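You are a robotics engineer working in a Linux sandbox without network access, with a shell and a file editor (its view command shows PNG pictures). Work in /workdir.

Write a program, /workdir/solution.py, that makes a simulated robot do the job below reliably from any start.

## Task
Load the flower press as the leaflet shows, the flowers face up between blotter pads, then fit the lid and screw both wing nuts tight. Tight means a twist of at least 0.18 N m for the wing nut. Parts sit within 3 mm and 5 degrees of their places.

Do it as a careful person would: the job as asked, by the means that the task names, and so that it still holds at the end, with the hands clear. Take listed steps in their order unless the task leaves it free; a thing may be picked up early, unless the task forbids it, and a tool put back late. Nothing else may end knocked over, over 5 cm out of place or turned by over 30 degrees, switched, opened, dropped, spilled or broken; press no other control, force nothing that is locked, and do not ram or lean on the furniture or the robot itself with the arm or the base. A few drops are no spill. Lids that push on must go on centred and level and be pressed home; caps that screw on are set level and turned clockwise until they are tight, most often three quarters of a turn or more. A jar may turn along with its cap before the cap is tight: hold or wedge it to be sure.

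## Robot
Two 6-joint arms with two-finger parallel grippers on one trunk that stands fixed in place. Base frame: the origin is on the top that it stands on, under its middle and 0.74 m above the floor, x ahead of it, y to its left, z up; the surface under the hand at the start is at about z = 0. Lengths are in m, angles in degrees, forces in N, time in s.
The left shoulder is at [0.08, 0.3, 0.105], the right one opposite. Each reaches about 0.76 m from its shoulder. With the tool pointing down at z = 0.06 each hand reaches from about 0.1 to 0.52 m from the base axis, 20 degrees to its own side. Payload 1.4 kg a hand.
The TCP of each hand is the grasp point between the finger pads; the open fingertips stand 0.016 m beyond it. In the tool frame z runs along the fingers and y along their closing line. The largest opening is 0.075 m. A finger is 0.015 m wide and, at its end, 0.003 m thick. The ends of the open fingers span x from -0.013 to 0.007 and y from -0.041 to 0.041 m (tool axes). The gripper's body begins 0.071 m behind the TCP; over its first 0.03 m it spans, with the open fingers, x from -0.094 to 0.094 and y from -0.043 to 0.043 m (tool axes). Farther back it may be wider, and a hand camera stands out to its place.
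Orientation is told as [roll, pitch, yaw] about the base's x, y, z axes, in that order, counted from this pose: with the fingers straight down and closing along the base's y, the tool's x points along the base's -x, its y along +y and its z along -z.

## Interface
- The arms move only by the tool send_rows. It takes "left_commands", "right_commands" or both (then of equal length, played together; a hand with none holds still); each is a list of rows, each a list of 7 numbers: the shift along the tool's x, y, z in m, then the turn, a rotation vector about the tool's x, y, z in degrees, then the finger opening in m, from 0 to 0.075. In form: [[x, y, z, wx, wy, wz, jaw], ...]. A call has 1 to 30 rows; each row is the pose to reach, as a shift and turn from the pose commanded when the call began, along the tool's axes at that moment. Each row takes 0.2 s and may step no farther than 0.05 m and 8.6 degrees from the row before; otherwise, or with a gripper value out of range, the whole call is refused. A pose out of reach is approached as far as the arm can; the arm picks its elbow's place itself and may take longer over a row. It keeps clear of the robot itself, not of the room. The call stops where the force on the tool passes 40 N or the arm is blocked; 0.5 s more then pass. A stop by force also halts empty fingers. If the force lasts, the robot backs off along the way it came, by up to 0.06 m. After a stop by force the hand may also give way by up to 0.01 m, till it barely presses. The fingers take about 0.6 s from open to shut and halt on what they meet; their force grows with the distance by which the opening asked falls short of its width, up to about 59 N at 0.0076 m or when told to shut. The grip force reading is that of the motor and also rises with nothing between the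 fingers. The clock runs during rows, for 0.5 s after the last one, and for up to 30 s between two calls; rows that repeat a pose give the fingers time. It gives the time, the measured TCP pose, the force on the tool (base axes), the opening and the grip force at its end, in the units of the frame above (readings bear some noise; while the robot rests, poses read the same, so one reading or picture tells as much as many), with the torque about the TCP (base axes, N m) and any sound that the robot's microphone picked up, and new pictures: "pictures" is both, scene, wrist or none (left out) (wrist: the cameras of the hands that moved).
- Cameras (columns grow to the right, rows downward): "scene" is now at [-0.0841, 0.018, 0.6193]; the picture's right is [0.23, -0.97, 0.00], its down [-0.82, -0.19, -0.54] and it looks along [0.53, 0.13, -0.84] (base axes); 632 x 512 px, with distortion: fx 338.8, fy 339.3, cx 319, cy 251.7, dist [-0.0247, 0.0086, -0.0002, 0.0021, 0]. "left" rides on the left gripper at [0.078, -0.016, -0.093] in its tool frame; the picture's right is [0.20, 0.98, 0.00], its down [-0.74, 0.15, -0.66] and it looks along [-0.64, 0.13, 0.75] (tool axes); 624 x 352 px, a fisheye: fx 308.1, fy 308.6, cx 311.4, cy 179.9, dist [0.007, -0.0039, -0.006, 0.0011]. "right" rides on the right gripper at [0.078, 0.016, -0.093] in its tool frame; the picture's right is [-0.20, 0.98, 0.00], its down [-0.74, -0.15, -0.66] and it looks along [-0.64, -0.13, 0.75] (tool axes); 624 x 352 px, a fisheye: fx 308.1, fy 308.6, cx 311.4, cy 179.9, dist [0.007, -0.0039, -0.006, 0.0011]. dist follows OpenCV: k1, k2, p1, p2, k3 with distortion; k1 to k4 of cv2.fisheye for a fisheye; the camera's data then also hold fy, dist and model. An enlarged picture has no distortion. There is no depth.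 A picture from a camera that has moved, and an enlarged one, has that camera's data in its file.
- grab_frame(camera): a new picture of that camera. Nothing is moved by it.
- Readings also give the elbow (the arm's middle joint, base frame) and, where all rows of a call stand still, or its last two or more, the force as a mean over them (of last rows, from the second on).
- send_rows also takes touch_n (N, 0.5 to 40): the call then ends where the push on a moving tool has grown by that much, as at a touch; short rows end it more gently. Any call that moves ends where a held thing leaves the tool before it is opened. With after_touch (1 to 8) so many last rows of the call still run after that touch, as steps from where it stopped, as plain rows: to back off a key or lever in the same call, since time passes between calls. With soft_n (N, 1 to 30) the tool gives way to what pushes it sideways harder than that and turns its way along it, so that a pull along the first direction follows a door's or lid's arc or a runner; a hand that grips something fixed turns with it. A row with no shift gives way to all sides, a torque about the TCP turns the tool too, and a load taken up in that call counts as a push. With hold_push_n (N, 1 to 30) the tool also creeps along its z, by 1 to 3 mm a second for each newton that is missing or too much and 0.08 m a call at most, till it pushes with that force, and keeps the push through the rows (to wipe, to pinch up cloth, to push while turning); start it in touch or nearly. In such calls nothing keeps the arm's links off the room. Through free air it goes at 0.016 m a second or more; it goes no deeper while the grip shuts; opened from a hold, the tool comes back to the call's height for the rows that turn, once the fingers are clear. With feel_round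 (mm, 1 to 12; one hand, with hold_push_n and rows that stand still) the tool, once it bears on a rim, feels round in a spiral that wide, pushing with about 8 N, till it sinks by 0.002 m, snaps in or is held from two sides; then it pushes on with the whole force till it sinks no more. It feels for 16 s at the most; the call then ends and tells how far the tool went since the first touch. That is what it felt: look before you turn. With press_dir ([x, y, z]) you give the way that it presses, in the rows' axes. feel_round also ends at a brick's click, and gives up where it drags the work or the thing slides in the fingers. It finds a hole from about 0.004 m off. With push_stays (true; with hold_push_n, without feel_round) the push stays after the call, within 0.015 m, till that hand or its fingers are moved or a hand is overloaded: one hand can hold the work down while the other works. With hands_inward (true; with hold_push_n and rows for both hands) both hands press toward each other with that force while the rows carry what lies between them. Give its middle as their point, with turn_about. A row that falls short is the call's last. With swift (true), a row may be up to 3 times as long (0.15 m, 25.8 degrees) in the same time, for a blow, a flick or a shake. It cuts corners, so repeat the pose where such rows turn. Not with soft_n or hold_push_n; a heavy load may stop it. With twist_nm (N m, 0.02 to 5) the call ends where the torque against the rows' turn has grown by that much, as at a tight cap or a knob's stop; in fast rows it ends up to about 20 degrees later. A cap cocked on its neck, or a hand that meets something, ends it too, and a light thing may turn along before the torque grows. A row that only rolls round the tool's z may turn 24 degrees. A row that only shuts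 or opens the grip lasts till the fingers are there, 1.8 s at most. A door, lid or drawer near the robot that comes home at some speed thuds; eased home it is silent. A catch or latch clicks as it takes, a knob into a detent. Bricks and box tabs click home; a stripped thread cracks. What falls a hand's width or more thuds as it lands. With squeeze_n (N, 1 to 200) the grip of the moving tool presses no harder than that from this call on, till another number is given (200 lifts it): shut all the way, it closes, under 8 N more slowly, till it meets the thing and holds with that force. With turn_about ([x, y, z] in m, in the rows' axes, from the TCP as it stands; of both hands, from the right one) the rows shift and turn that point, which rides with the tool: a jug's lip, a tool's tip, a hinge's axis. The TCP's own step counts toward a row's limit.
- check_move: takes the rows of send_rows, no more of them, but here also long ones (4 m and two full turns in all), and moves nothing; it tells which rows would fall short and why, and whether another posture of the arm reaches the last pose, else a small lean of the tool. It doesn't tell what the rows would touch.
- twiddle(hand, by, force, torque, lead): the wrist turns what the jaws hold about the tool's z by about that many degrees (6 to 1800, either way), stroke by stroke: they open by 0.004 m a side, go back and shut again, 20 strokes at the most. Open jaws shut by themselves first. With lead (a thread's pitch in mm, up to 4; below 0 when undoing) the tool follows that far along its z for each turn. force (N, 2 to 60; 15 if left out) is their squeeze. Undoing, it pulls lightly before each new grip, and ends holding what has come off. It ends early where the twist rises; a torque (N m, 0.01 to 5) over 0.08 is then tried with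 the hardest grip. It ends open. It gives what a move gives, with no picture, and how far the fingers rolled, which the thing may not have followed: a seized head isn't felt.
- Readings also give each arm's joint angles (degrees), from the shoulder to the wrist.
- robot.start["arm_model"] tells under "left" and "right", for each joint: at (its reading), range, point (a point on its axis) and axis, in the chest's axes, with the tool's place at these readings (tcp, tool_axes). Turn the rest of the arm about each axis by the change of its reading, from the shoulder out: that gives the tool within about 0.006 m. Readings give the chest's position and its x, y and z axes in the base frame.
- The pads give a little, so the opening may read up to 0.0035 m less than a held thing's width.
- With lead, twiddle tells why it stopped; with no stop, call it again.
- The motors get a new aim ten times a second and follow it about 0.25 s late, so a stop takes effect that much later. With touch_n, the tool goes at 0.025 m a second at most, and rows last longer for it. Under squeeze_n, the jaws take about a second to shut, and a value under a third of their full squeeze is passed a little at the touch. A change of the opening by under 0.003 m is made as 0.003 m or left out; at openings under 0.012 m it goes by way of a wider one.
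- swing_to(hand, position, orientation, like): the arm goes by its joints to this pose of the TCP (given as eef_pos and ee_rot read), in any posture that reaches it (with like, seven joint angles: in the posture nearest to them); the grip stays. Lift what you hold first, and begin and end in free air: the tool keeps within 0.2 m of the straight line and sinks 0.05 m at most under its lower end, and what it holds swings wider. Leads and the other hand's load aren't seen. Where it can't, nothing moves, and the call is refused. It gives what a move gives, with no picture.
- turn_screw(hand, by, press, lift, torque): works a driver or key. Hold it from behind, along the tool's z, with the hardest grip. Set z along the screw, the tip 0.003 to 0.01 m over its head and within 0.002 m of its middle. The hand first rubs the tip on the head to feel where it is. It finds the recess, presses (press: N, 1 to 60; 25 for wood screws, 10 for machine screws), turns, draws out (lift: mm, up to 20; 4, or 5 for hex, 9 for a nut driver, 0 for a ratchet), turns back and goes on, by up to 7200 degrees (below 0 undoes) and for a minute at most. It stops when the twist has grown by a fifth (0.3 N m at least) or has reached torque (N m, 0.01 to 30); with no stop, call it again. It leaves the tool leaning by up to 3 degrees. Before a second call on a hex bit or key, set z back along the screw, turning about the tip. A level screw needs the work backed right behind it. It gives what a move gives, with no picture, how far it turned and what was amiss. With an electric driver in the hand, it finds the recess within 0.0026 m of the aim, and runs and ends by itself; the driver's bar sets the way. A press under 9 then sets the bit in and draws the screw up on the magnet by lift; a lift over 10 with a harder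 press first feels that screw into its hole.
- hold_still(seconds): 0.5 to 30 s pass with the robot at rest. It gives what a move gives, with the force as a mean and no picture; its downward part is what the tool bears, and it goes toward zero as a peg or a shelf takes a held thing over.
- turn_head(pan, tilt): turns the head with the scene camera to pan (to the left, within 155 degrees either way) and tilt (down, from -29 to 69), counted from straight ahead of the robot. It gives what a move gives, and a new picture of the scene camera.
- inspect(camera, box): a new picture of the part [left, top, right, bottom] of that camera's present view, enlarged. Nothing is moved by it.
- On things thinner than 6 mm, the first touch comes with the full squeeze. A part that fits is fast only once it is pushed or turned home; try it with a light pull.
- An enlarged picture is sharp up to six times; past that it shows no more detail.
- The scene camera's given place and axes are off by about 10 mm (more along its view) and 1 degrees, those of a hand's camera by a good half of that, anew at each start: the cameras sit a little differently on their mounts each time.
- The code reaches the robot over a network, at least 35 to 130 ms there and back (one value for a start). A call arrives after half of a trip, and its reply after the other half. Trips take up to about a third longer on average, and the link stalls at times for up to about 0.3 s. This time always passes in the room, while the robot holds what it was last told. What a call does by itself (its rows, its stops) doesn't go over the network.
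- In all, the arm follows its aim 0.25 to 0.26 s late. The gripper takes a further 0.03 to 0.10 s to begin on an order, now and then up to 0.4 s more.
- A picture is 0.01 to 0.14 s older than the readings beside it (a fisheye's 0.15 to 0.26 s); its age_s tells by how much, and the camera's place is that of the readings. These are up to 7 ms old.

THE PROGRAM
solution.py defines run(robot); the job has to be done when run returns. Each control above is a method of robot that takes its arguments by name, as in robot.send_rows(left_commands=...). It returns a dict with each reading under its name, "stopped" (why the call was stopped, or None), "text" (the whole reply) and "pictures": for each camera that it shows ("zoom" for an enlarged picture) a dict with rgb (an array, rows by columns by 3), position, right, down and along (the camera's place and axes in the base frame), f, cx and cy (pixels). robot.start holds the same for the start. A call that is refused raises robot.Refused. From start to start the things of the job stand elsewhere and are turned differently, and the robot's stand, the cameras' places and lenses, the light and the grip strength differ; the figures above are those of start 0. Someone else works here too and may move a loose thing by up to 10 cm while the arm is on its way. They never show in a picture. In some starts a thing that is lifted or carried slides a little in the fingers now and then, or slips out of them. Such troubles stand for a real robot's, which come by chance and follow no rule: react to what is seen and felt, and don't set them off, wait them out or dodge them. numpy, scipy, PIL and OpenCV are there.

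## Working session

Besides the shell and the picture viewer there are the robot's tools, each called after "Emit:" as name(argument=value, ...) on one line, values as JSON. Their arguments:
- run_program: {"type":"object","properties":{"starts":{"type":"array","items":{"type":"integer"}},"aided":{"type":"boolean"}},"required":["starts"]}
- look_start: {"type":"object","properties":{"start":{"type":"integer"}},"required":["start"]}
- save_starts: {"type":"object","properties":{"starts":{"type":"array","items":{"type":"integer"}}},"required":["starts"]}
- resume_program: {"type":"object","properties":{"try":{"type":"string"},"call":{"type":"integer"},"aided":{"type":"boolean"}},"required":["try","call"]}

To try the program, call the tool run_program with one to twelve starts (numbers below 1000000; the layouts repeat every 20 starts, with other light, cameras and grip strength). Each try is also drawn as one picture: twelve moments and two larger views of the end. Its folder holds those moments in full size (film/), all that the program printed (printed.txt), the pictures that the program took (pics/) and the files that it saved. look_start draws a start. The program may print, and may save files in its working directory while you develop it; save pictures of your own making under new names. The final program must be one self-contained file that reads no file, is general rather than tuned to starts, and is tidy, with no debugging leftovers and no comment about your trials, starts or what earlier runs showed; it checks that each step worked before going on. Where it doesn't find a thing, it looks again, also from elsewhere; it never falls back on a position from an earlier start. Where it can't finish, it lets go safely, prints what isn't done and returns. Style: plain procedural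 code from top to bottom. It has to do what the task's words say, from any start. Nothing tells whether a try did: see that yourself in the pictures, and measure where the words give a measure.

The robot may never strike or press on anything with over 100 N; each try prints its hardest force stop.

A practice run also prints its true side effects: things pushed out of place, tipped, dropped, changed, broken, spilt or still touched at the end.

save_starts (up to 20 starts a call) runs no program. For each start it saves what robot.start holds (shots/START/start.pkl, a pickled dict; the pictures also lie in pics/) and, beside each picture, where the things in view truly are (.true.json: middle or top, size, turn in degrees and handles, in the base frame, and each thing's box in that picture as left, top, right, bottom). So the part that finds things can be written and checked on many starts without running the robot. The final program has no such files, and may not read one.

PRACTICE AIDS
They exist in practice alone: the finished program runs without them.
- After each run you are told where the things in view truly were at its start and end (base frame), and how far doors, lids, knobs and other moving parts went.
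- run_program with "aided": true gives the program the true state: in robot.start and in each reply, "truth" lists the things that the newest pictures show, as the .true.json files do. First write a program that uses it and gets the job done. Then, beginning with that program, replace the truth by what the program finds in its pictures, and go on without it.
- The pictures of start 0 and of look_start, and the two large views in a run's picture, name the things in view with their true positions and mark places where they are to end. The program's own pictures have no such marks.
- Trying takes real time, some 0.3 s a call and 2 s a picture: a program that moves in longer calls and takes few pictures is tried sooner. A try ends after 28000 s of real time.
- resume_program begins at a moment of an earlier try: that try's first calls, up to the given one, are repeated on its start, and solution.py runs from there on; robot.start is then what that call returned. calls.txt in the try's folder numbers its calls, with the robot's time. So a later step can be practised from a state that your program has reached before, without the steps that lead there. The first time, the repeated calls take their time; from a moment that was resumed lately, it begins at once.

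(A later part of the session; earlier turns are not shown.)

```bash
cd /workdir; wc -l src/*; cat src/80_nuts.py
```

```text
    59 src/00_head.py
    80 src/10_geom.py
   379 src/20_arm.py
   138 src/30_cam.py
   158 src/40_edges.py
   191 src/45_small.py
   216 src/50_calib.py
   269 src/55_bench.py
   235 src/60_slabs.py
   215 src/70_flowers.py
   359 src/80_nuts.py
    65 src/90_run.py
  2364 total
# ---------------------------------------------------------------- wing nuts

PITCH, BOLT_END_R, CHAMFER, CLEARANCE = 0.001, 0.002, 0.0018, 0.00045
NUT_LEAN, FLAT = 12 * DEG, 22.5 * DEG
NUT_TILTS = np.array([0, 90, 121]) * DEG
NUT_LOOSE = (0.006, 0.006, 0.003, 5 * DEG, 5 * DEG, 15 * DEG)
STANDING = (0.006, 0.006, 0.0003, 1 * DEG, 1 * DEG, 15 * DEG)
NUT_HELD = (0.002, 0.002, 0.001, 4 * DEG, 4 * DEG, 4 * DEG)
THREADED = (0.004, 0.004, 0.0005, 1 * DEG, 1 * DEG, 15 * DEG)
STIFFNESS = 80.0
BEARERS = np.array([False, True, True, False, False, False])
# The wrist's reading at the twist asked for, its own friction included.
TIGHT = 0.18 + 0.12


def nut_view(arm, place):
    return hand_view(arm, box_corners(0.03, 0.03, -0.015, 0.022) + place)


def see_nut(view, T, spread, **options):
    fit = fit_nut(view, T, spread, **options)
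    keep("nut", view, T0=T, T=fit.T)
    dbg("nut %.2f %.2f" % (fit.cover, fit.snug), mm(gap(fit.T, T)), mm(fit.T[:3, 3]), "yaw %.0f" % (heading(fit.T) / DEG))
    if fit.cover < 0.8 or fit.snug < 0.6:
        raise Mishap("the nut is not where it was")
    return fit.T


def see_loose_nut(arm, place):
    """Fits a nut that stands, or lies on its side, near a place."""
    view, floors = nut_view(arm, place), (BOARD_TOP, 0.0)
    near = spots(view, "brass", place, (0.025, 0.025), place[2] + 0.007, 0.009, 0.2)
    place = np.r_[near[0].p[:2], place[2]] if near else place
    T = see_nut(view, pose(p=place), NUT_LOOSE, floors=floors, tilts=NUT_TILTS)
    z = min(floors, key=lambda z: abs(z - T[2, 3]))
    if T[2, 2] > np.cos(5 * DEG) and abs(z - T[2, 3]) < 0.004:
        T = see_nut(view, level(*T[:2, 3], z, heading(T)), STANDING)
    return T


def is_lying(T):
    return T[2, 2] < 0.7


def nut_grip(arm, nut, T):
    """The way in which a hand takes a nut: best by its hub; a lying one by its wing tips, with a far lean."""
    if is_lying(T):
        place, back = apply(T, 0.0145 * UP), np.arctan2(-T[1, 2], -T[0, 2])
        tip_z = apply(T, np.vstack(nut_parts()))[:, 2].min() + 0.0008
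        ways = [(back, SCOOP_LEAN, 0), (back + np.pi, -0.85 * SCOOP_LEAN, 0.5)]
    else:
        place, tip_z = T[:3, 3], T[2, 3] + 0.0015
        ways = [(heading(T) + quarter * 90 * DEG, lean, 2 * (quarter % 2) + 3 * abs(lean - NUT_LEAN))
                for quarter in range(4) for lean in np.arange(0, 25, 4) * DEG]
    points, options = obstacles(nut), []
    for yaw, lean, cost in ways:
        grip = hand_over(place, tip_z, yaw, lean)
        cost += 0.1 * abs(wrap(yaw - azimuth(arm, place))) + 2 * (arm is job.right) + 0.6 * failures_at(place, arm.name)
        options.append(Bag(T=grip, arm=arm, cost=cost + crowding(arm, grip, NUT_JAW, points)))
    return first_in_reach(arm, options, 4 * DEG)


def take_nut(nut):
    """Picks up a nut; gives the hand that holds it and its pose in that hand."""
    T, arm = level(*nut.p[:2], BOARD_TOP, azimuth(job.left, nut.p)), None
    for looks in range(5):
        grips = [nut_grip(hand, nut, T) for hand in job.arms]
        grip = min(filter(None, grips), key=lambda grip: grip.cost, default=None)
        if grip is None:
            raise Mishap("the nut lies out of reach")
        if grip.arm is arm and (looks == 4 or np.linalg.norm(gap(grip.T, tool(arm))[3:]) < 12 * DEG):
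            break
        arm = grip.arm
        park(job.right if arm is job.left else job.left)
        travel(arm, above(arm, grip.T, 0.03), None if apart(tool(arm)[:3, 3], nut.p) > 0.05 else 0.08,
               exact=True, jaw=NUT_JAW)
        T = see_loose_nut(arm, np.r_[T[:2, 3], BOARD_TOP])
    dbg("grip", arm.name, "cost %.1f lean %.0f" % (grip.cost, tilt(grip.T) / DEG))
    approach(arm, grip.T, 0.0008, 0.014)
    grip_nut(arm)
    forget(nut)
    return arm, nut_in_hand(arm, T)


def grip_nut(arm):
    width = set_jaw(arm, 0.0, squeeze_n=200)
    dbg("width", width)
    if min(abs(width - 2 * HUB_R + 0.001), abs(width - 0.0322)) > 0.0025:
        raise Mishap("the nut was not gripped")


def nut_in_hand(arm, T):
    """The pose in the hand of a nut that the fingers have centred."""
    hold = inverse(tool(arm)) @ T
    hold[1, 3] = 0
    return hold


def turned(T, place, angle):
    """The pose turned about the upright through a place."""
    R = spin(angle * UP)
    return pose(R @ T[:3, :3], place + R @ (T[:3, 3] - place))


def arc(T, place, angle, drift=np.zeros(3), step=7 * DEG):
    """Poses that turn the tool about the upright through a place, which drifts meanwhile."""
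    count = int(abs(angle) / step) + 1
    return [nudged(turned(T, place, share * angle), np.r_[share * drift, 0, 0, 0])
            for share in np.arange(1, count + 1) / count]


def see_bolt(view, tip):
    """Where the tip of a bolt truly is, by its steel against the lid; None if it does not show."""
    away = unit((tip - view.T[:3, 3]) * [1, 1, 0])
    end = oval((0, 0, 0), BOLT_END_R, BOLT_END_R, 30, RED_ENDS, True)
    edges = [straight(-0.007 * UP, -0.002 * UP, side * np.cross(away, UP), RED_ENDS, 0.0005, -BOLT_R)
             for side in (-1, 1)]
    fit = fit_shape(view, pose(p=tip), np.vstack(edges + [end[unit(end[:, :3]) @ away > 0.6]]),
                    (0.003, 0.003, 1e-5, 1e-3, 1e-3, 1e-3), WIDE_SEARCH)
    dbg("bolt %.2f" % fit.share, fit.count, mm(fit.T[:3, 3] - tip))
    return fit.T[:3, 3] if fit.share > 0.6 and fit.count > 17 else None


def sinking(offset):
    """How far a nut that is off the middle of a bolt sinks before it rests on the chamfer."""
    return CHAMFER * np.clip(1 - (offset - CLEARANCE) / (BOLT_R - BOLT_END_R), 0, 1)


def set_nut_on(side, hold):
    """Lowers the held nut on to a bolt till it finds the thread; gives its pose in the hand.

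    The depth at which a try ends tells how far off it was, and so where to aim next.
    """
    arm, tip = job.left, bolt_tip(side)

    def over(place, turn):
        T = pose(p=place + 0.0012 * UP) @ inverse(hold)
        return turned(T, place, azimuth(arm, tip) + turn - facing(T))

    turn = next((turn for turn in np.arange(90, 0, -10) * DEG
                 if reach(arm, raised(over(tip, turn), 0.014), 4 * DEG) is not None), 0)
    travel(arm, above(arm, over(tip, turn), 0.013), step=0.025, exact=True)
    shifts = ground_grid((0, 0), 0.0025, 0.0025, 0, 0.0001)
    belief, low, off = np.exp(-0.5 * (shifts ** 2).sum(-1) / 0.0006 ** 2), None, np.zeros(3)
    for _ in range(12):
        view = nut_view(arm, (tool(arm) @ hold)[:3, 3])
        hold, seen = inverse(tool(arm)) @ see_nut(view, tool(arm) @ hold, NUT_HELD), see_bolt(view, tip)
        if seen is None and low is None:
            raise Mishap("the bolt is not where it was")
        if seen is None and off[2] < -0.7 * CHAMFER:
            # The bolt has come up with the nut, which had caught the thread after all.
            move(arm, [low], 0.003)
            return hold
        tip = tip if seen is None else seen
        aim = tip + shifts.reshape(-1, 3)[cv2.GaussianBlur(belief, (0, 0), 3).argmax()]
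        approach(arm, over(aim, turn), 0.0004, 0.009, hold[:3, 3], 0.005)
        move(arm, [raised(tool(arm), -0.007)], 0.002)
        low = tool(arm)
        dbg("sunk", mm((low @ hold)[:3, 3] - tip), "aim", mm(aim - tip), arm.reply["left_contact_force"])
        fit = fit_nut(nut_view(arm, tip), low @ hold, NUT_HELD)
        hold = inverse(low) @ fit.T if fit.cover > 0.8 else hold
        off = (low @ hold)[:3, 3] - tip
        dbg("   seen %.2f" % fit.cover, mm(off))
        if off[2] < -CHAMFER - 0.0004 and arm.width > 0.008:
            return hold
        offset = np.linalg.norm((shifts - off)[..., :2], axis=-1)
        belief *= 0.05 + np.exp(-0.5 * ((off[2] + sinking(offset)) / 0.0006) ** 2)
        belief *= 0.1 + ramp(offset, 0.0002, 0.0007)
        move(arm, [raised(low, 0.008), above(arm, over(tip, turn), 0.013)], 0.004, exact=True)
    raise Mishap("the nut would not go on to its bolt")


def start_nut(side):
    """Fetches a nut and starts it on a bolt, or first stands it where the left hand can take its hub."""
    nut = find_thing("nut")
    try:
        arm, hold = take_nut(nut)
        if is_lying(tool(arm) @ hold):
            tip_over(arm, -1.3 * SCOOP_LEAN * np.sign(lean_of(tool(arm))), 0.016)
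        elif arm is job.right or arm.width > 0.02:
            twist, way = heading(tool(arm) @ hold) - facing(tool(arm)), azimuth(job.left, next(free_places())[0])
            put_aside(arm, lambda yaw: abs(wrap(yaw + twist - way, np.pi)))
        else:
            hold = set_nut_on(side, hold)
            T = tool(arm) @ hold
            job.nuts_on[side] = Bag(T=T, home=T[:3, 3], z=T[2, 3], grip_z=0.002, stiff=False, tight=False, missed=0)
            return hold
    except Mishap as mishap:
        dbg("MISHAP", mishap)
        job.failures += [(nut.p, arm.name) for arm in job.arms if not arm.parked]
        forget(nut)
        for arm in job.arms:
            if not arm.parked:
                put_aside(arm)
    return None


def bearing_down(arm, force):
    """By how much shoulder and elbow must be commanded on for the hand to press down with a force."""
    T, places, axes = chain(arm, posture(arm))
    torque = -force * BEARERS * jacobian(T[:3, 3], places, axes)[2]
    return torque / STIFFNESS + lag_along(arm, np.sign(torque))


def turn_nut(nut, hold):
    """Turns the held nut clockwise as far as the arm can, or till it is tight, and lets it go.

    Near the lid the hand bears down, so that the press does not turn along.
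    """
    arm, close = job.left, nut.z < job.top + (0.003 if nut.stiff else 0.0012)
    T, place = tool(arm), (tool(arm) @ hold)[:3, 3]
    angle = max(wrap(facing(T) - azimuth(arm, place)) + 90 * DEG, 25 * DEG)
    while angle > 0 and reach(arm, turned(T, place, -angle), 3 * DEG) is None:
        angle -= 3 * DEG
    drift = np.r_[(nut.home - place)[:2], -0.0005 - PITCH * angle / (2 * np.pi)]
    path = [posture_for(arm, goal) for goal in arc(T, place, -angle, drift, (5 if close else 7) * DEG)]
    commands, motor, _ = commands_for(arm, path)
    if close:
        down = arm.motor + bearing_down(arm, 7)
        commands = [np.where(BEARERS, down + q - posture(arm), command) for q, command in zip(path, commands)]
        play(arm, [down] * 2)
    free = send(arm, commands + [commands[-1]] * 2 + [motor + lag_along(arm, 0)], twist_nm=0.09)
    dbg("turned", free, "%.0f" % (angle / DEG), "z %.1f" % (nut.z * 1000), arm.width, arm.reply["left_contact_force"], arm.reply["left_wrist_torque"], mm(apply(tool(arm), (0, 0, TIP))))
    nut.stiff = not free
    if nut.stiff:
        arm.command = read_pose(arm.reply, arm.name)
        nut.tight = close and wind_up(hold)
    nut.z -= PITCH * ((facing(T) - facing(tool(arm)) + 0.5) % (2 * np.pi) - 0.5) / (2 * np.pi)
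    nut.T = level(*(tool(arm) @ hold)[:2, 3], nut.z, heading(tool(arm) @ hold))
    set_jaw(arm, WING_JAW)
    get_in_step(arm)


def wind_up(hold):
    """Bears down and winds the wrist up against the held nut in small steps; tells whether it got tight."""
    arm = job.left
    T, place, q0 = tool(arm), (tool(arm) @ hold)[:3, 3], posture(arm)
    down, lead, twists = arm.motor + bearing_down(arm, 8), 3.5 * DEG, [0.0, 0.0]
    play(arm, [down] * 3)
    while len(twists) < 16 and twists[-1] < TIGHT + 0.14 and min(twists[-2:]) < TIGHT + 0.03:
        q = reach(arm, turned(T, place, wrap(facing(tool(arm)) - facing(T)) - lead), 1.5 * DEG)
        if q is None:
            break
        play(arm, [down + q - q0] * 4)
        dbg("   push %.1f" % (lead / DEG), "yaw %.1f" % (facing(tool(arm)) / DEG), arm.width, arm.reply["left_contact_force"], arm.reply["left_wrist_torque"], mm(apply(tool(arm), (0, 0, TIP))))
        twists.append(arm.reply["left_wrist_torque"][2])
        lead = min(lead + 0.5 * DEG, 5.5 * DEG)
    play(arm, [arm.motor + lag_along(arm, 0)] * 2)
    return twists[-1] >= TIGHT + 0.14 or min(twists[-2:]) >= TIGHT + 0.03


def grip_for_stroke(nut):
    """The pose, on two flats of the nut's eight-sided hub, from which the hand can turn farthest clockwise."""
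    arm, place = job.left, nut.T[:3, 3]
    way, tip_z = azimuth(arm, place), max(nut.z, job.top - 0.0015) + nut.grip_z
    turns = wrap(heading(nut.T) + np.array([-FLAT, FLAT]) - way - 15 * DEG, np.pi) + 15 * DEG
    for turn in sorted(turns, reverse=True):
        grip = hand_over(place, tip_z, way + turn, NUT_LEAN)
        if reach(arm, raised(grip, 0.003), 2.5 * DEG) is not None:
            return grip
    raise Mishap("the nut lies out of reach")


def grip_on_bolt(nut):
    """Turns the open hand back round a nut and grips its hub; gives the nut's pose in the hand."""
    arm, tips = job.left, pose(p=(0, 0, TIP))
    for looks in range(5):
        place, grip = nut.T[:3, 3], grip_for_stroke(nut)
        miss = np.abs(gap(grip @ tips, tool(arm) @ tips))
        dbg("   miss", mm(miss), "turn %.0f" % (wrap(facing(grip) - azimuth(arm, place)) / DEG))
        if looks and np.all(miss < np.array([0.002, 0.002, 0.001, 0.05, 0.05, 0.12]) * (0.8 + 0.2 * looks)):
            break
        back = wrap(facing(tool(arm)) - azimuth(arm, place)) - wrap(facing(grip) - azimuth(arm, place))
        move(arm, in_reach(arm, arc(raised(grip, 0.003), place, back))[::-1] + [grip], exact=True, jaw=WING_JAW)
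        nut.T = see_nut(nut_view(arm, place), level(*place[:2], nut.z, heading(nut.T)), THREADED, floors=[nut.z])
    try:
        grip_nut(arm)
    except Mishap:
        nut.grip_z = max(0.0, nut.grip_z - 0.0008)
        raise
    return nut_in_hand(arm, nut.T)


def go_to_nut(side):
    """Brings the open hand down round a nut that sits on its bolt."""
    arm, nut, tip = job.left, job.nuts_on[side], bolt_tip(side)
    travel(arm, hand_over(tip, nut.z + 0.022, azimuth(arm, tip), NUT_LEAN), exact=True, jaw=WING_JAW)
    try:
        nut.T = see_nut(nut_view(arm, tip), level(*tip[:2], nut.z, 0), THREADED, floors=[nut.z])
    except Mishap:
        nut.missed += 1
        if nut.missed > 1:
            del job.nuts_on[side]
        raise
    nut.home, nut.missed = nut.T[:3, 3], 0
    move(arm, [hand_over(nut.home, nut.z + 0.007, azimuth(arm, tip), NUT_LEAN)], 0.008)


def leave_nut(place):
    """Lifts the open hand off a nut, facing outward, as it reaches highest so."""
    arm = job.left
    T = raised(tool(arm), 0.005)
    way = arc(T, place, wrap(azimuth(arm, place) - facing(T)))
    move(arm, in_reach(arm, way) + way_up(arm, way[-1], job.travel_z))


def screw_down(side, z):
    """Works the nut of one bolt down to a height, or till it is tight; fetches it first if need be."""
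    for attempt in attempts(10, "a wing nut could not be screwed down"):
        try:
            if attempt:
                look_at_press()
            if side in job.nuts_on:
                go_to_nut(side)
            else:
                job.wanted["nut"] = 2 - len(job.nuts_on)
                hold = start_nut(side)
                if hold is None:
                    continue
                turn_nut(job.nuts_on[side], hold)
            nut = job.nuts_on[side]
            for _ in attempts(40, "a wing nut is stuck on its bolt"):
                if nut.tight or nut.z < z:
                    return leave_nut(nut.T[:3, 3])
                turn_nut(nut, grip_on_bolt(nut))
        except Mishap as mishap:
            dbg("MISHAP", mishap)
            if job.left.jaw == 0:
                set_jaw(job.left, WING_JAW)
            back_off(job.left)


def lid_slope():
    """Looks at the press; gives by how much the lid stands higher at one bolt than at the other."""
    fit = fit_top(look_at_press(), "lid")
    dbg("lid %.2f" % fit.share, mm(gap(fit.T, raised(job.press, job.stack))), "slope %.2f" % (2000 * BOLT_X * fit.T[2, 0]))
    return 2 * BOLT_X * fit.T[2, 0] * (fit.share > 0.6)


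def add_nuts():
    """Screws both nuts down by turns, so that the lid stays level on the flowers, till both are tight."""
    job.travel_z, nuts, slopes = 0.14, job.nuts_on, []
    for side in (1, -1):
        slopes.append(lid_slope())
        screw_down(side, max(job.top, stack_top()) + 0.003)
    for _ in attempts(40, "a wing nut turns on without getting tight"):
        slopes.append(lid_slope())
        rise, loose = slopes[-1] - np.median(slopes[:5]), [end for end in nuts if not nuts[end].tight]
        highest = max(loose, key=lambda end: nuts[end].z)
        if abs(rise) < 0.001 and nuts[highest].z > job.top + 0.001:
            side = highest
        else:
            side = max(loose, key=lambda end: end * rise + 0.001 * (end != side))
        dbg("ROUND", side, "rise %.2f" % (rise * 1000))
        screw_down(side, nuts[side].z - 0.0003)
        if all(nut.tight for nut in nuts.values()):
            return
```

```bash
cd /workdir; cat src/70_flowers.py
```

```text
# ---------------------------------------------------------------- flowers

LYING = (0.006, 0.006, 0.005, 20 * DEG, 20 * DEG, 1e-3)
LEVEL = (0.004, 0.004, 0.0002, 0.5 * DEG, 0.5 * DEG, 1e-3)
LAID = (0.004, 0.004, 0.0003, 10 * DEG, 10 * DEG, 1e-3)
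PINCHED = (0.004, 0.004, 0.001, 8 * DEG, 8 * DEG, 1e-3)
FLOWER_MIDDLE, LOFT = np.array([0, 0, FLOWER_H / 2]), 0.0007
LEANS = np.arange(0, 31, 5) * DEG
SETTLING = np.array([0.0009, 0, 0])
SCOOP_LEAN, FLIP_LEAN, SCOOP_AHEAD = 40 * DEG, -65 * DEG, (-0.0012, 0, 0.001)


def is_scooping(T):
    return tilt(T) > (LEANS[-1] + SCOOP_LEAN) / 2


def hide_bolts(view, above_z):
    for x in (-BOLT_X, BOLT_X):
        hide(view, apply(job.press, box_corners(0.0035, 0.0035, above_z - RESTING_TOP["base"],
                                                BOLT_TOP - RESTING_TOP["base"]) + (x, 0, 0)))


def flower_view(arm, T):
    view = hand_view(arm, box_corners(0.04, 0.04, -0.008, 0.015) + T[:3, 3])
    hide_bolts(view, T[2, 3] + FLOWER_H)
    return view


def see_flower(arm, colour, T, spread):
    """Fits a loose flower near this pose in a close picture from a hand."""
    view = flower_view(arm, T)
    near = spots(view, colour, T[:3, 3], (0.022, 0.022), T[2, 3] + 0.005, 0.017, 0.3)
    fit = fit_flower(view, colour, pose(T[:3, :3], np.r_[near[0].p[:2], T[2, 3]]), spread) if near else None
    keep("flower", view, T0=T, T=fit and fit.T, colour=colour)
    if fit:
        dbg("see", colour, "%.2f %.2f" % (fit.cover, fit.snug), fit.face_down, fit.anchored, mm(gap(fit.T, T)[:3]), mm(fit.T[:3, 3]), "tilt %.0f" % (tilt(fit.T) / DEG))
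    if fit is None or fit.cover < 0.8 or fit.snug < (0.4 if fit.anchored else 0.6):
        raise Mishap("the flower is no longer where it was")
    z = min((0, BOARD_TOP, RESTING_TOP["lid"], RESTING_TOP["pad"], job.top), key=lambda z: abs(z - fit.T[2, 3]))
    if tilt(fit.T) < 8 * DEG and abs(z - fit.T[2, 3]) < 0.0035 and not is_scooping(tool(arm)):
        fit.T = fit_flower(view, colour, pose(p=np.r_[fit.T[:2, 3], z]), LEVEL).T
    return fit


def flower_in_hand(arm, colour, hold):
    """Looks how the held flower, which the fingers squash a little, sits in the hand now; None if it is gone."""
    T, across = tool(arm) @ hold, hold[1, :3]
    view = flower_view(arm, T)
    fit = fit_flower(view, colour, T, PINCHED, np.eye(3) - np.outer(across, across) * (1 - arm.width / FLOWER_R / 2))
    keep("heldflower", view, T0=T, T=fit.T, colour=colour, hold=hold, width=arm.width)
    dbg("in hand %.2f %.2f" % (fit.cover, fit.snug), fit.face_down, fit.anchored, mm(gap(fit.T, T)))
    if fit.cover < 0.6:
        return None
    return inverse(tool(arm)) @ fit.T if fit.cover > 0.75 and fit.snug > (0.3 if fit.anchored else 0.6) else hold


def flower_grip(arm, flower, T, face_down=False):
    """The way in which a hand takes a flower: a tilted one across its slope, one face down with a far lean."""
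    tilted, middle, now = tilt(T) > 8 * DEG, apply(T, FLOWER_MIDDLE), facing(tool(arm))
    tip_z = max(BOARD_TOP + 0.0005, middle[2] - 0.003) if tilted else T[2, 3] + 0.002
    close, failures = apart(tool(arm)[:3, 3], middle) < 0.04, failures_at(middle, arm.name)

    def dislike(yaw):
        slope = abs(T[:3, 2] @ (-np.sin(yaw), np.cos(yaw), 0)) * tilted
        return (12 * slope + 0.5 * close * abs(wrap(yaw - now)) + 0.6 * failures
                + 0.2 * min(failures, 1) * np.cos(2 * yaw + 2 * failures))

    if face_down and not tilted:
        scoop = easiest_grip(arm, middle, tip_z - 0.0007, FLOWER_JAW, [SCOOP_LEAN], flower, dislike)
        if scoop is not None and scoop.cost < 5:
            scoop.T = scoop.T @ pose(p=SCOOP_AHEAD)
            return scoop
    return easiest_grip(arm, middle, tip_z, FLOWER_JAW, LEANS, flower, dislike)


def look_at_flower(arm, flower):
    """Takes the hand over a flower; gives the flower's fit and the pose in which to take it."""
    fit = Bag(T=pose(p=flower.p - FLOWER_MIDDLE), face_down=False)
    for looks in range(4):
        grip = flower_grip(arm, flower, fit.T, fit.face_down)
        if grip is None:
            raise Mishap("the flower lies out of reach")
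        if looks == 3 or looks and np.linalg.norm(gap(grip.T, tool(arm))[3:]) < 12 * DEG:
            return fit, grip.T
        travel(arm, above(arm, grip.T, 0.03), None if apart(tool(arm)[:3, 3], flower.p) > 0.04 else 0,
               exact=True, jaw=FLOWER_JAW)
        fit = see_flower(arm, flower.kind, fit.T, LAID if flower.p[2] > job.top else LYING)
        flower.p = apply(fit.T, FLOWER_MIDDLE)


def pinch_flower(arm, T):
    """Shuts the fingers lightly on a flower, a little more on one that would not come; gives its pose in the hand."""
    opening = FLOWER_PINCH - 0.001 * int(np.clip(failures_at(T[:3, 3]) - 1, 0, 3))
    for _ in range(2):
        set_jaw(arm, opening, squeeze_n=200)
        dbg("width", arm.width, arm.reply[arm.name + "_grasp_force"])
    hold = inverse(tool(arm)) @ T
    hold[1, 3] -= apply(hold, FLOWER_MIDDLE)[1]
    return hold


def flower_goal(hold, place, R):
    """The tool's pose, with these axes, from which the held flower drops the last bit and settles on a place."""
    rim = apply(hold, np.vstack([ring(0.017, 0), ring(0.017, FLOWER_H)]))
    lowest = (np.vstack([rim, box_corners(0.005, 0.02, 0, TIP)]) @ R.T)[:, 2].min()
    return pose(R, np.r_[(place - R @ (apply(hold, FLOWER_MIDDLE) + SETTLING))[:2], place[2] + 0.0012 - lowest])


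def set_flower_down(arm, colour, hold, place, R, tolerance):
    """Carries the held flower to a place, with the hand's axes R, and lets it go there."""
    carry(arm, above(arm, flower_goal(hold, place, R), 0.018))
    seen = flower_in_hand(arm, colour, hold)
    if seen is None or apart(seen[:3, 3], hold[:3, 3]) > 0.009:
        raise Mishap("the flower has slipped")
    approach(arm, flower_goal(seen, place, R), tolerance)
    set_jaw(arm, FLOWER_JAW - 0.004)
    move(arm, [raised(tool(arm), 0.02)], 0.008)


def pass_flower(arm, colour, hold):
    """Lays the held flower flat on the board where the left hand can take it straight."""
    place, goal = place_to_unload(arm)
    set_flower_down(arm, colour, hold, place, goal[:3, :3], 0.002)
    job.things.append(Bag(kind=colour, p=place + FLOWER_MIDDLE, score=1.0))


def fetch_flower(flower, place):
    """Brings a flower to its place on the pad, or first to where the left hand can take it straight.

    Tells whether the pad is to be looked at again.
    """
    grips = [flower_grip(arm, flower, pose(p=flower.p - FLOWER_MIDDLE)) for arm in job.arms]
    grips = grips[:1] if flower.p[2] > job.top and grips[0] else grips
    arm = min(filter(None, grips), default=Bag(arm=job.left),
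              key=lambda grip: grip.cost + 0.3 * (grip.arm is job.right)).arm
    dbg("flower", flower.kind, flower.p, "%.2f" % flower.score, arm.name, [g and round(float(g.cost), 1) for g in grips], len(job.things))
    try:
        park(job.right if arm is job.left else job.left)
        fit, grip = look_at_flower(arm, flower)
        approach(arm, grip, 0.0009 if is_scooping(grip) else 0.0014, 0.014)
        hold = pinch_flower(arm, fit.T)
        if is_scooping(grip):
            job.failures.append((flower.p, arm.name))
            tip_over(arm, FLIP_LEAN, FLOWER_R)
            forget(flower)
            park(arm)
            return flower.p[2] > job.top
        forget(flower)
        if arm is job.left and tilt(hold) < 6 * DEG and tilt(grip) < 3 * DEG and not fit.face_down:
            set_flower_down(arm, flower.kind, hold, place, hand_axes(heading(job.press)), 0.0007)
            return True
        pass_flower(arm, flower.kind, hold)
        return flower.p[2] > job.top
    except Mishap as mishap:
        dbg("MISHAP", mishap)
        job.failures.append((flower.p, arm.name))
        forget(flower)
        if is_shut(arm):
            lift(arm)
            if flower_in_hand(arm, flower.kind, hold) is None:
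                set_jaw(arm, FLOWER_JAW)
        put_aside(arm)
        return True


def look_at_layer(colour, tolerance):
    """Looks at the top pad; gives the places that are still empty and the flowers that lie amiss."""
    view, top = look_at_press(), raised(job.press, job.stack)
    near = [spot.p for spot in spots(view, colour, top[:3, 3], (0.12, 0.12), top[2, 3] + 0.005, 0.017, 0.45)
            if np.all(np.abs(apply(inverse(top), spot.p)[:2]) < SLAB["pad"][:2])]
    bare = Bag(**vars(view))
    for p in near:
        hide(bare, flower_cloud() * 1.1 + p - FLOWER_MIDDLE)
    pad = fit_top(bare, "pad")
    dbg("pad %.2f" % pad.share, pad.count, mm(gap(pad.T, top)))
    if pad.share > 0.6:
        top = nudged(top, gap(pad.T, top) * (0.5, 0.5, 1, 0, 0, 0.5))
    places = [apply(top, (k * SPOT_PITCH, 0, 0)) for k in (-1, 1, 0)]
    job.top, job.layer, strays = top[2, 3], [], []
    hide_bolts(view, job.top + FLOWER_H)
    for p in near:
        fit = fit_flower(view, colour, pose(p=np.r_[p[:2], job.top + LOFT]), LAID)
        flower = Bag(kind=colour, p=apply(fit.T, FLOWER_MIDDLE), score=1.0)
        off = min(apart(flower.p, place) for place in places)
        dbg("  laid %.2f %.2f" % (fit.cover, fit.snug), fit.face_down, fit.anchored, mm(apply(inverse(top), flower.p)[:2]), "tilt %.0f" % (tilt(fit.T) / DEG))
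        if off < tolerance and tilt(fit.T) < 18 * DEG and not fit.face_down:
            job.layer.append(flower)
        elif off < 0.015 or fit.cover > 0.75 and not failures_at(flower.p) > 2:
            strays.append(flower)
    job.wanted[colour] = 3 - len(job.layer)
    return [place for place in places if all(apart(flower.p, place) > 0.01 for flower in job.layer)], strays


def add_flowers(colour):
    """Lays three flowers of a colour on the top pad, and sets right any that lie amiss."""
    changed, tolerance = True, 0.0014
    for _ in attempts(24, "the %s flowers could not all be laid" % colour):
        try:
            if changed:
                empty, strays = look_at_layer(colour, tolerance)
            if not empty:
                return
            if strays:
                job.things += strays
                fetch_flower(strays[0], min(empty, key=lambda place: apart(place, strays[0].p)))
                forget(*strays)
                tolerance = min(tolerance + 0.00015, 0.002)
            else:
                changed = fetch_flower(find_thing(colour), empty[0])
        except Mishap as mishap:
            dbg("MISHAP outer", mishap)
            for arm in job.arms:
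                back_off(arm)
```

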